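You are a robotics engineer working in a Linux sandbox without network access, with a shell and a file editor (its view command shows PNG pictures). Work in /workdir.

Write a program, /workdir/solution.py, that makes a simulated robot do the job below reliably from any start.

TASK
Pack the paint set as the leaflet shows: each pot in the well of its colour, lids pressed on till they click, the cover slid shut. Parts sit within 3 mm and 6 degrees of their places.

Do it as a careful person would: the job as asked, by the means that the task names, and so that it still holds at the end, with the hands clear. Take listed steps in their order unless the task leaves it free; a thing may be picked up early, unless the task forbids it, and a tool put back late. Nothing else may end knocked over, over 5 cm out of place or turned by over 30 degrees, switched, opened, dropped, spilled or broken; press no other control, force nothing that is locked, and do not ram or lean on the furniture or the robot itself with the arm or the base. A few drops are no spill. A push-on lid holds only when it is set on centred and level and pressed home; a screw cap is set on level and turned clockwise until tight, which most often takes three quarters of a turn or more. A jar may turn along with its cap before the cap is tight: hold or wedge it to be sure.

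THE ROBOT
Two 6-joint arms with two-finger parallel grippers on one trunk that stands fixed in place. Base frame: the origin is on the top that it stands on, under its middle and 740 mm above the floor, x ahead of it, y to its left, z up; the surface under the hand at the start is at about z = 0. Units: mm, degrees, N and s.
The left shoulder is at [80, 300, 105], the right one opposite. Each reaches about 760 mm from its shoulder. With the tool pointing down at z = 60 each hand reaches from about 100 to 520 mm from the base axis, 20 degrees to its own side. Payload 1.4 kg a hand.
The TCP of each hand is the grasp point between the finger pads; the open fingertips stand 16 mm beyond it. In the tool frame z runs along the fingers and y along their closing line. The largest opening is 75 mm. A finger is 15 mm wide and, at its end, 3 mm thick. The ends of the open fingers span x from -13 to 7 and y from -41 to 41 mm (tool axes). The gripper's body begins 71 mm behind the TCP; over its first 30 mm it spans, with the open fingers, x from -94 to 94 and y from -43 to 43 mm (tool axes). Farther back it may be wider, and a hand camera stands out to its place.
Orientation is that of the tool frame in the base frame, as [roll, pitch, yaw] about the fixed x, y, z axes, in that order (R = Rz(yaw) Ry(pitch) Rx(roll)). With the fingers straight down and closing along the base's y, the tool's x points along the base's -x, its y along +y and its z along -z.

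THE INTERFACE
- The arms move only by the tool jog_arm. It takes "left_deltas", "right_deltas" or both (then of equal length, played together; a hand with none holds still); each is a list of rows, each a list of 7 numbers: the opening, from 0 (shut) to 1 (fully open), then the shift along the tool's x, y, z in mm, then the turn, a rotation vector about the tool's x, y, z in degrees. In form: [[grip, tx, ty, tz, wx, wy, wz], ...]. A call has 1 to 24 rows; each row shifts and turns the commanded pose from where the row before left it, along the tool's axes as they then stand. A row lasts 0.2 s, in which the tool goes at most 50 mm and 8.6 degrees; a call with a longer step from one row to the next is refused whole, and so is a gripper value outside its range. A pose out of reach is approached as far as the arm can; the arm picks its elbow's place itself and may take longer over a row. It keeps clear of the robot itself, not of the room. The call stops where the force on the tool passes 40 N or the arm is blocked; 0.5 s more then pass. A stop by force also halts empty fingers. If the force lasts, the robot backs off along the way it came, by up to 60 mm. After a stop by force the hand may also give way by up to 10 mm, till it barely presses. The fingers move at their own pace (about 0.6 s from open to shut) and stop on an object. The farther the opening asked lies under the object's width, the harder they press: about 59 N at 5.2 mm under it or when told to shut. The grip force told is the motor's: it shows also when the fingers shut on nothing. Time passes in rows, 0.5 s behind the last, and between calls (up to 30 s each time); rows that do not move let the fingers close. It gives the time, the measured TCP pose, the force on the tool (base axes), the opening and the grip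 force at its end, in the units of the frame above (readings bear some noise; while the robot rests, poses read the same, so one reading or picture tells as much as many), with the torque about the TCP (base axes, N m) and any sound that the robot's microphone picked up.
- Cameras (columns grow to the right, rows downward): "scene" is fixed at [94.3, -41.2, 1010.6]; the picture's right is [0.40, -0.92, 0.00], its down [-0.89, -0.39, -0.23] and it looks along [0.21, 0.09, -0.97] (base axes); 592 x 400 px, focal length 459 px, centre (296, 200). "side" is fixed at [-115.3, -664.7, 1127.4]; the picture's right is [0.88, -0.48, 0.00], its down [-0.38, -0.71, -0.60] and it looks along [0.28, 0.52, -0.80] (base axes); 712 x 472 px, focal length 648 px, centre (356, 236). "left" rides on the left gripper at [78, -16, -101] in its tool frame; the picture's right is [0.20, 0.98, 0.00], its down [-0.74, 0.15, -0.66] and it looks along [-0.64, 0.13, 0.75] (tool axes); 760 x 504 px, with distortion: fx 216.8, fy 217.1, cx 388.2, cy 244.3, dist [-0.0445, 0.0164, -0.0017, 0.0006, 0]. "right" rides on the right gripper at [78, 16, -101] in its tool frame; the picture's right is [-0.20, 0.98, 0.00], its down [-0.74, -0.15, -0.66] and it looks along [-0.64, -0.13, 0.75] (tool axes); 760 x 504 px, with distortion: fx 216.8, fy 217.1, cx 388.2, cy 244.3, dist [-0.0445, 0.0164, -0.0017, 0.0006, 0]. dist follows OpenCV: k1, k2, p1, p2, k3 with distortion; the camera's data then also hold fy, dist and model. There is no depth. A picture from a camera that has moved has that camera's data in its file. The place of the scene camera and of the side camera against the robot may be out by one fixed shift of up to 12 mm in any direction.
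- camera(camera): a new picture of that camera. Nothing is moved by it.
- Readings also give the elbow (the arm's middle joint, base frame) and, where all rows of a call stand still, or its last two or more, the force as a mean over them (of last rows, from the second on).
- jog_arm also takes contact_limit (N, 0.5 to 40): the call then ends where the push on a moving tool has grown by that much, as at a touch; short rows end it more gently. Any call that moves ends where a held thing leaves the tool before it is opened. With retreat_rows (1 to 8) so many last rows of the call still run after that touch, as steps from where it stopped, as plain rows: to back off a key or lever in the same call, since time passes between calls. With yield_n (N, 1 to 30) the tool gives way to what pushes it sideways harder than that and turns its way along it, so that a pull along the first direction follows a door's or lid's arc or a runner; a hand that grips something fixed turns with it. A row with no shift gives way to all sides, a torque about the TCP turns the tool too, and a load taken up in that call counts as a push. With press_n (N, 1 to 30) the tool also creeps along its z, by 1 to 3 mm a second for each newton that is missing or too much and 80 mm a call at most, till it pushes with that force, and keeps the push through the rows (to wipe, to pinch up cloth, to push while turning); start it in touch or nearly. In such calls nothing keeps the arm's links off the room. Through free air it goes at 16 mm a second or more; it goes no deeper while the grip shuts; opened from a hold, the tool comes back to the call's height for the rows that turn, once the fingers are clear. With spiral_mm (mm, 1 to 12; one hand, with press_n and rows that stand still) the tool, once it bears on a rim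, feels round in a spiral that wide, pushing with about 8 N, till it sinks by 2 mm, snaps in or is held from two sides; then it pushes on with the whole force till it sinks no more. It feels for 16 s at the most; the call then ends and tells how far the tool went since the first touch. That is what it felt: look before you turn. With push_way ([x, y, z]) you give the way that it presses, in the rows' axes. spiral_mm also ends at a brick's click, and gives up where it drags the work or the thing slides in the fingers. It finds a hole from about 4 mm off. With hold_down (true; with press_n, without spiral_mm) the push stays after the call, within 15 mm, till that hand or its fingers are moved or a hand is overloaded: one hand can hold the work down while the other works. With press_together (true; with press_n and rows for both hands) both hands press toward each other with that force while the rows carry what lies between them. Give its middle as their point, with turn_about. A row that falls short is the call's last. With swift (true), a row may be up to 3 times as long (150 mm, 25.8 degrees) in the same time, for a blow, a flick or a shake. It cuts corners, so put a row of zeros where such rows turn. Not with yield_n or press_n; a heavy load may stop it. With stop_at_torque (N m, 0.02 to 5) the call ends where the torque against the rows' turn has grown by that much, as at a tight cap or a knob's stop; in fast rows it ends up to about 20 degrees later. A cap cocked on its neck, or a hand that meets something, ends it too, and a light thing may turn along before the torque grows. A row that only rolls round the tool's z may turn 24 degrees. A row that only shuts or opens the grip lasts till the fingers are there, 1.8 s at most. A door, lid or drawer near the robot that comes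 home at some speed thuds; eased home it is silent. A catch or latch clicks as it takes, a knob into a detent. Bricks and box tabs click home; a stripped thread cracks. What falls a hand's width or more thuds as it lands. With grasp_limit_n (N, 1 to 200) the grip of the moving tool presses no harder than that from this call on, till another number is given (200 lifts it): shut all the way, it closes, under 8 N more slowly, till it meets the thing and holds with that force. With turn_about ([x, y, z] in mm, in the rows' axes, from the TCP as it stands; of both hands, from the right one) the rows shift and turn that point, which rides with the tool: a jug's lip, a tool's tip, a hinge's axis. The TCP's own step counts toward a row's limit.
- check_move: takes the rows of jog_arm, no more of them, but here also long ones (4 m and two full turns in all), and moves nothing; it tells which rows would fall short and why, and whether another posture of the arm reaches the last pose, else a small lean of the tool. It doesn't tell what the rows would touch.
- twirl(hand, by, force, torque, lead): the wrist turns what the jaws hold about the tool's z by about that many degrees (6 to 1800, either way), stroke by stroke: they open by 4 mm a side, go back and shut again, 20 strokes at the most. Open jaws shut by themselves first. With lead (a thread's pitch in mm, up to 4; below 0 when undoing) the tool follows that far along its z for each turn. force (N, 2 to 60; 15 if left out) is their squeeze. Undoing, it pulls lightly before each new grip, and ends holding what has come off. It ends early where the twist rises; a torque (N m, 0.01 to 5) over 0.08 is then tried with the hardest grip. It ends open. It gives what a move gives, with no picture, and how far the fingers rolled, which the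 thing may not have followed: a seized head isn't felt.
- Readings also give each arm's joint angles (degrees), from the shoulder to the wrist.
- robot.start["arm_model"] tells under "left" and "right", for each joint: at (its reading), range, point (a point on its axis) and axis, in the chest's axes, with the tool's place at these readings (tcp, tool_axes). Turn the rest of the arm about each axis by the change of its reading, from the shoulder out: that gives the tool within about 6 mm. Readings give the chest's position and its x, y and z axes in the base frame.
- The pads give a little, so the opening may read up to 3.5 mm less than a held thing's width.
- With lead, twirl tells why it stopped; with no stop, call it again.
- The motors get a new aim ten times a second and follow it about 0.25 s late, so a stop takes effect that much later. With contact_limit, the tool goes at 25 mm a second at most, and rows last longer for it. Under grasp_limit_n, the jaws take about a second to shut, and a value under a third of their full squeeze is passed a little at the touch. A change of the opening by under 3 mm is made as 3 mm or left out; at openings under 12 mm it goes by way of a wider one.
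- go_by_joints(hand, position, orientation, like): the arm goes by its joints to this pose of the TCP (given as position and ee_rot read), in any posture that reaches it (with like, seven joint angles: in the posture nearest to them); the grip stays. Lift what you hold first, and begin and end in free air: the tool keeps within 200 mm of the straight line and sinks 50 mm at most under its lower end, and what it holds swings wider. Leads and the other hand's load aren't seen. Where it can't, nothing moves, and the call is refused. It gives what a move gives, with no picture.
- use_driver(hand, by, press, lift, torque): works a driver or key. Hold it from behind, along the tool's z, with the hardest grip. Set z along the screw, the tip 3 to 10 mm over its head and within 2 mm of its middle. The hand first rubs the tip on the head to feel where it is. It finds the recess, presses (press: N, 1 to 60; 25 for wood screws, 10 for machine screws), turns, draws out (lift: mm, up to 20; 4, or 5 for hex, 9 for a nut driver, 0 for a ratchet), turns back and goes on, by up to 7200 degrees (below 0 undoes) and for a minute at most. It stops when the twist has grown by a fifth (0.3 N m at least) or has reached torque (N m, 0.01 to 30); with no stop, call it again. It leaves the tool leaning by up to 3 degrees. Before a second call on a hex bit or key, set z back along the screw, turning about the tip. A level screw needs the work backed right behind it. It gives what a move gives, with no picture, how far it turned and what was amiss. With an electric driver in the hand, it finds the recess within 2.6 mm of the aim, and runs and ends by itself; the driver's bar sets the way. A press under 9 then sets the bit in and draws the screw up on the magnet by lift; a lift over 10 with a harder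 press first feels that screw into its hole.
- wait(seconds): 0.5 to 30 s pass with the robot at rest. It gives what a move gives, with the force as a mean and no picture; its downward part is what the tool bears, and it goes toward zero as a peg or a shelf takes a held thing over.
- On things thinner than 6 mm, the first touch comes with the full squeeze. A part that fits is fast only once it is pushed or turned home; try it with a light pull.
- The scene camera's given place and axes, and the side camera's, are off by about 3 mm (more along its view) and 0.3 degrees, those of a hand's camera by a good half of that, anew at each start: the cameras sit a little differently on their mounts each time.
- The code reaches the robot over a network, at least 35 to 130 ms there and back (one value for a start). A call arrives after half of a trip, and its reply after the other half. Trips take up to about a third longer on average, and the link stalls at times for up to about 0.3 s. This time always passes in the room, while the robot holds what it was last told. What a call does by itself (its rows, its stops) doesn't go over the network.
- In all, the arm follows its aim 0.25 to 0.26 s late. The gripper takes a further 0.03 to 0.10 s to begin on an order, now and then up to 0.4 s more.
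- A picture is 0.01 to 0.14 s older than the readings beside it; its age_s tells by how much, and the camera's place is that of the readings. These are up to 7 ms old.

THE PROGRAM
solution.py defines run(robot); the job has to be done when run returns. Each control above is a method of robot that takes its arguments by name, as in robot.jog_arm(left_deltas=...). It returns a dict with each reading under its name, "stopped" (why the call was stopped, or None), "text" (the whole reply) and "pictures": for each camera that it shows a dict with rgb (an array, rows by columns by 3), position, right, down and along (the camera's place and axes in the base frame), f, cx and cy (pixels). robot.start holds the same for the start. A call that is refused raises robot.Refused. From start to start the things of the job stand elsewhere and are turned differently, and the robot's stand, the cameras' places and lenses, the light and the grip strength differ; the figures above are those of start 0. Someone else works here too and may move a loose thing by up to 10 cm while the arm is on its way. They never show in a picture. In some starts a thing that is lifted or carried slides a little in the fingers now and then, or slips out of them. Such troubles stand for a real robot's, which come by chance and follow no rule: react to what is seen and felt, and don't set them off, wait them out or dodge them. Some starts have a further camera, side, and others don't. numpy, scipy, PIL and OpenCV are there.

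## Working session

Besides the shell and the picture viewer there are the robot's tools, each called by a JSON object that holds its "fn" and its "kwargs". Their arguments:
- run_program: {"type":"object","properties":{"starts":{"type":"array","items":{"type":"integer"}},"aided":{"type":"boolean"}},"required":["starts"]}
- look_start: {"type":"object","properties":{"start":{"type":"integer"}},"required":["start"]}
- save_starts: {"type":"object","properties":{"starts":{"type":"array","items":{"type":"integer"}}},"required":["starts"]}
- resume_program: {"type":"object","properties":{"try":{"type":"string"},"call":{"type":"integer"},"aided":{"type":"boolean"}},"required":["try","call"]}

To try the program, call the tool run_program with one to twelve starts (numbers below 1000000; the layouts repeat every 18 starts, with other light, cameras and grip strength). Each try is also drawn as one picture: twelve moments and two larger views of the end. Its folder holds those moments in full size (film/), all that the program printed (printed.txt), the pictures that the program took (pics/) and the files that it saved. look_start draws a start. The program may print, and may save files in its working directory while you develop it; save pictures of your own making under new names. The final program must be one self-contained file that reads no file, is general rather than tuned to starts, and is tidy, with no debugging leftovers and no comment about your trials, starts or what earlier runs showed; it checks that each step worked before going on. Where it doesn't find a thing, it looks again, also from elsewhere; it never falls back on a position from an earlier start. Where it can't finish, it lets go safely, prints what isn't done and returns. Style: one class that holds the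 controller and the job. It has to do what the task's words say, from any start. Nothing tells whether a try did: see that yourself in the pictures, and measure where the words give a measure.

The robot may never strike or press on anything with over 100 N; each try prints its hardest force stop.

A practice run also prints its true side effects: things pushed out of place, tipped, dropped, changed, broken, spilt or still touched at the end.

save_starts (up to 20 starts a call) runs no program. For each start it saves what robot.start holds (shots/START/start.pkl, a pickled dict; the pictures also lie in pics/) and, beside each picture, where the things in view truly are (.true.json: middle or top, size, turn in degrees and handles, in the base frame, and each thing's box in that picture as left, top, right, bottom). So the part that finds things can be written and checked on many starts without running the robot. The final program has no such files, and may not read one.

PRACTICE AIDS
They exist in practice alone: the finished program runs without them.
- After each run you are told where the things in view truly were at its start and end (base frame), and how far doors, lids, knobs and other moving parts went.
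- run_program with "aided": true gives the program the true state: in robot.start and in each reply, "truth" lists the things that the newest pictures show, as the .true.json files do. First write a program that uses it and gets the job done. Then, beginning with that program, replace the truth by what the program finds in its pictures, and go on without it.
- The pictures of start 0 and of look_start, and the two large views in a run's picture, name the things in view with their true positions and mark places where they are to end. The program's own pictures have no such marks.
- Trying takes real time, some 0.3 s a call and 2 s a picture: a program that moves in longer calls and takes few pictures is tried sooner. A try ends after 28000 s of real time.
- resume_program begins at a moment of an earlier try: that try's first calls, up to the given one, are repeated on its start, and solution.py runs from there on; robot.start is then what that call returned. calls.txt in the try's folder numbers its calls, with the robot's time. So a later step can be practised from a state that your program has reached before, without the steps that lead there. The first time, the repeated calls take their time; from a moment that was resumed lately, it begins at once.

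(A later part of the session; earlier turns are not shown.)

{"fn": "resume_program", "kwargs": {"try": "058_start199", "call": 311}}

```text
start 199: the program ran to its end; ended at 510 s after 1 calls; force stops 0; side effects: none; picture: runs/060_start199/film.png
truly, at the start (base frame, mm): paint case middle [405.0, -131.0, 26.0], turned -76.0 degrees; long divider middle [300.0, 112.0, 14.0], turned 0.0 degrees; short divider middle [300.0, 77.0, 14.0], turned 0.0 degrees; short divider middle [300.0, 42.0, 14.0], turned 0.0 degrees; short divider middle [300.0, 7.0, 14.0], turned 0.0 degrees; paint pot middle [198.0, -289.0, 16.0], turned -5.0 degrees; paint pot middle [472.0, -283.0, 16.0], turned 24.0 degrees; paint pot middle [471.0, -453.0, 16.0], turned 55.0 degrees; paint pot middle [119.0, -156.0, 16.0], turned 31.0 degrees; chunky brush middle [260.0, -144.0, 6.0], turned 112.0 degrees; sliding cover middle [182.0, -515.0, 10.0], turned -66.0 degrees; pot lid middle [278.0, -290.0, 6.0], turned -139.0 degrees; pot lid middle [145.0, -223.0, 6.0], turned 53.0 degrees; pot lid middle [515.0, -372.0, 6.0], turned 60.0 degrees; pot lid middle [363.0, -367.0, 6.0], turned 88.0 degrees; roof plate middle [325.0, 305.0, 15.0], turned -90.0 degrees
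truly, at the end (base frame, mm): paint case middle [403.0, -133.0, 26.0], turned -76.0 degrees; long divider middle [387.0, -137.0, 21.0], turned 104.0 degrees; short divider middle [393.0, -91.0, 21.0], turned 14.0 degrees; short divider middle [403.0, -133.0, 21.0], turned 14.0 degrees; short divider middle [413.0, -175.0, 21.0], turned 14.0 degrees; paint pot middle [407.0, -65.0, 20.0], turned 130.0 degrees; paint pot middle [418.0, -107.0, 20.0], turned 125.0 degrees; paint pot middle [427.0, -149.0, 20.0], turned 174.0 degrees; paint pot middle [438.0, -191.0, 20.0], turned -61.0 degrees; chunky brush middle [367.0, -141.0, 29.0], turned -76.0 degrees; sliding cover middle [182.0, -515.0, 10.0], turned -66.0 degrees; pot lid middle [407.0, -65.0, 35.0], turned -21.0 degrees; pot lid middle [438.0, -191.0, 35.0], turned 172.0 degrees; pot lid middle [427.0, -149.0, 35.0], turned 150.0 degrees; pot lid middle [418.0, -107.0, 35.0], turned -169.0 degrees; large raindrop piece middle [247.0, -705.0, 141.0], turned -105.0 degrees
```

```bash
cd /workdir && cp w/final_058.py solution.py && cmp solution.py runs/058_start203/solution.py && echo restored && wc -l solution.py
```

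```text
restored
1750 solution.py
```

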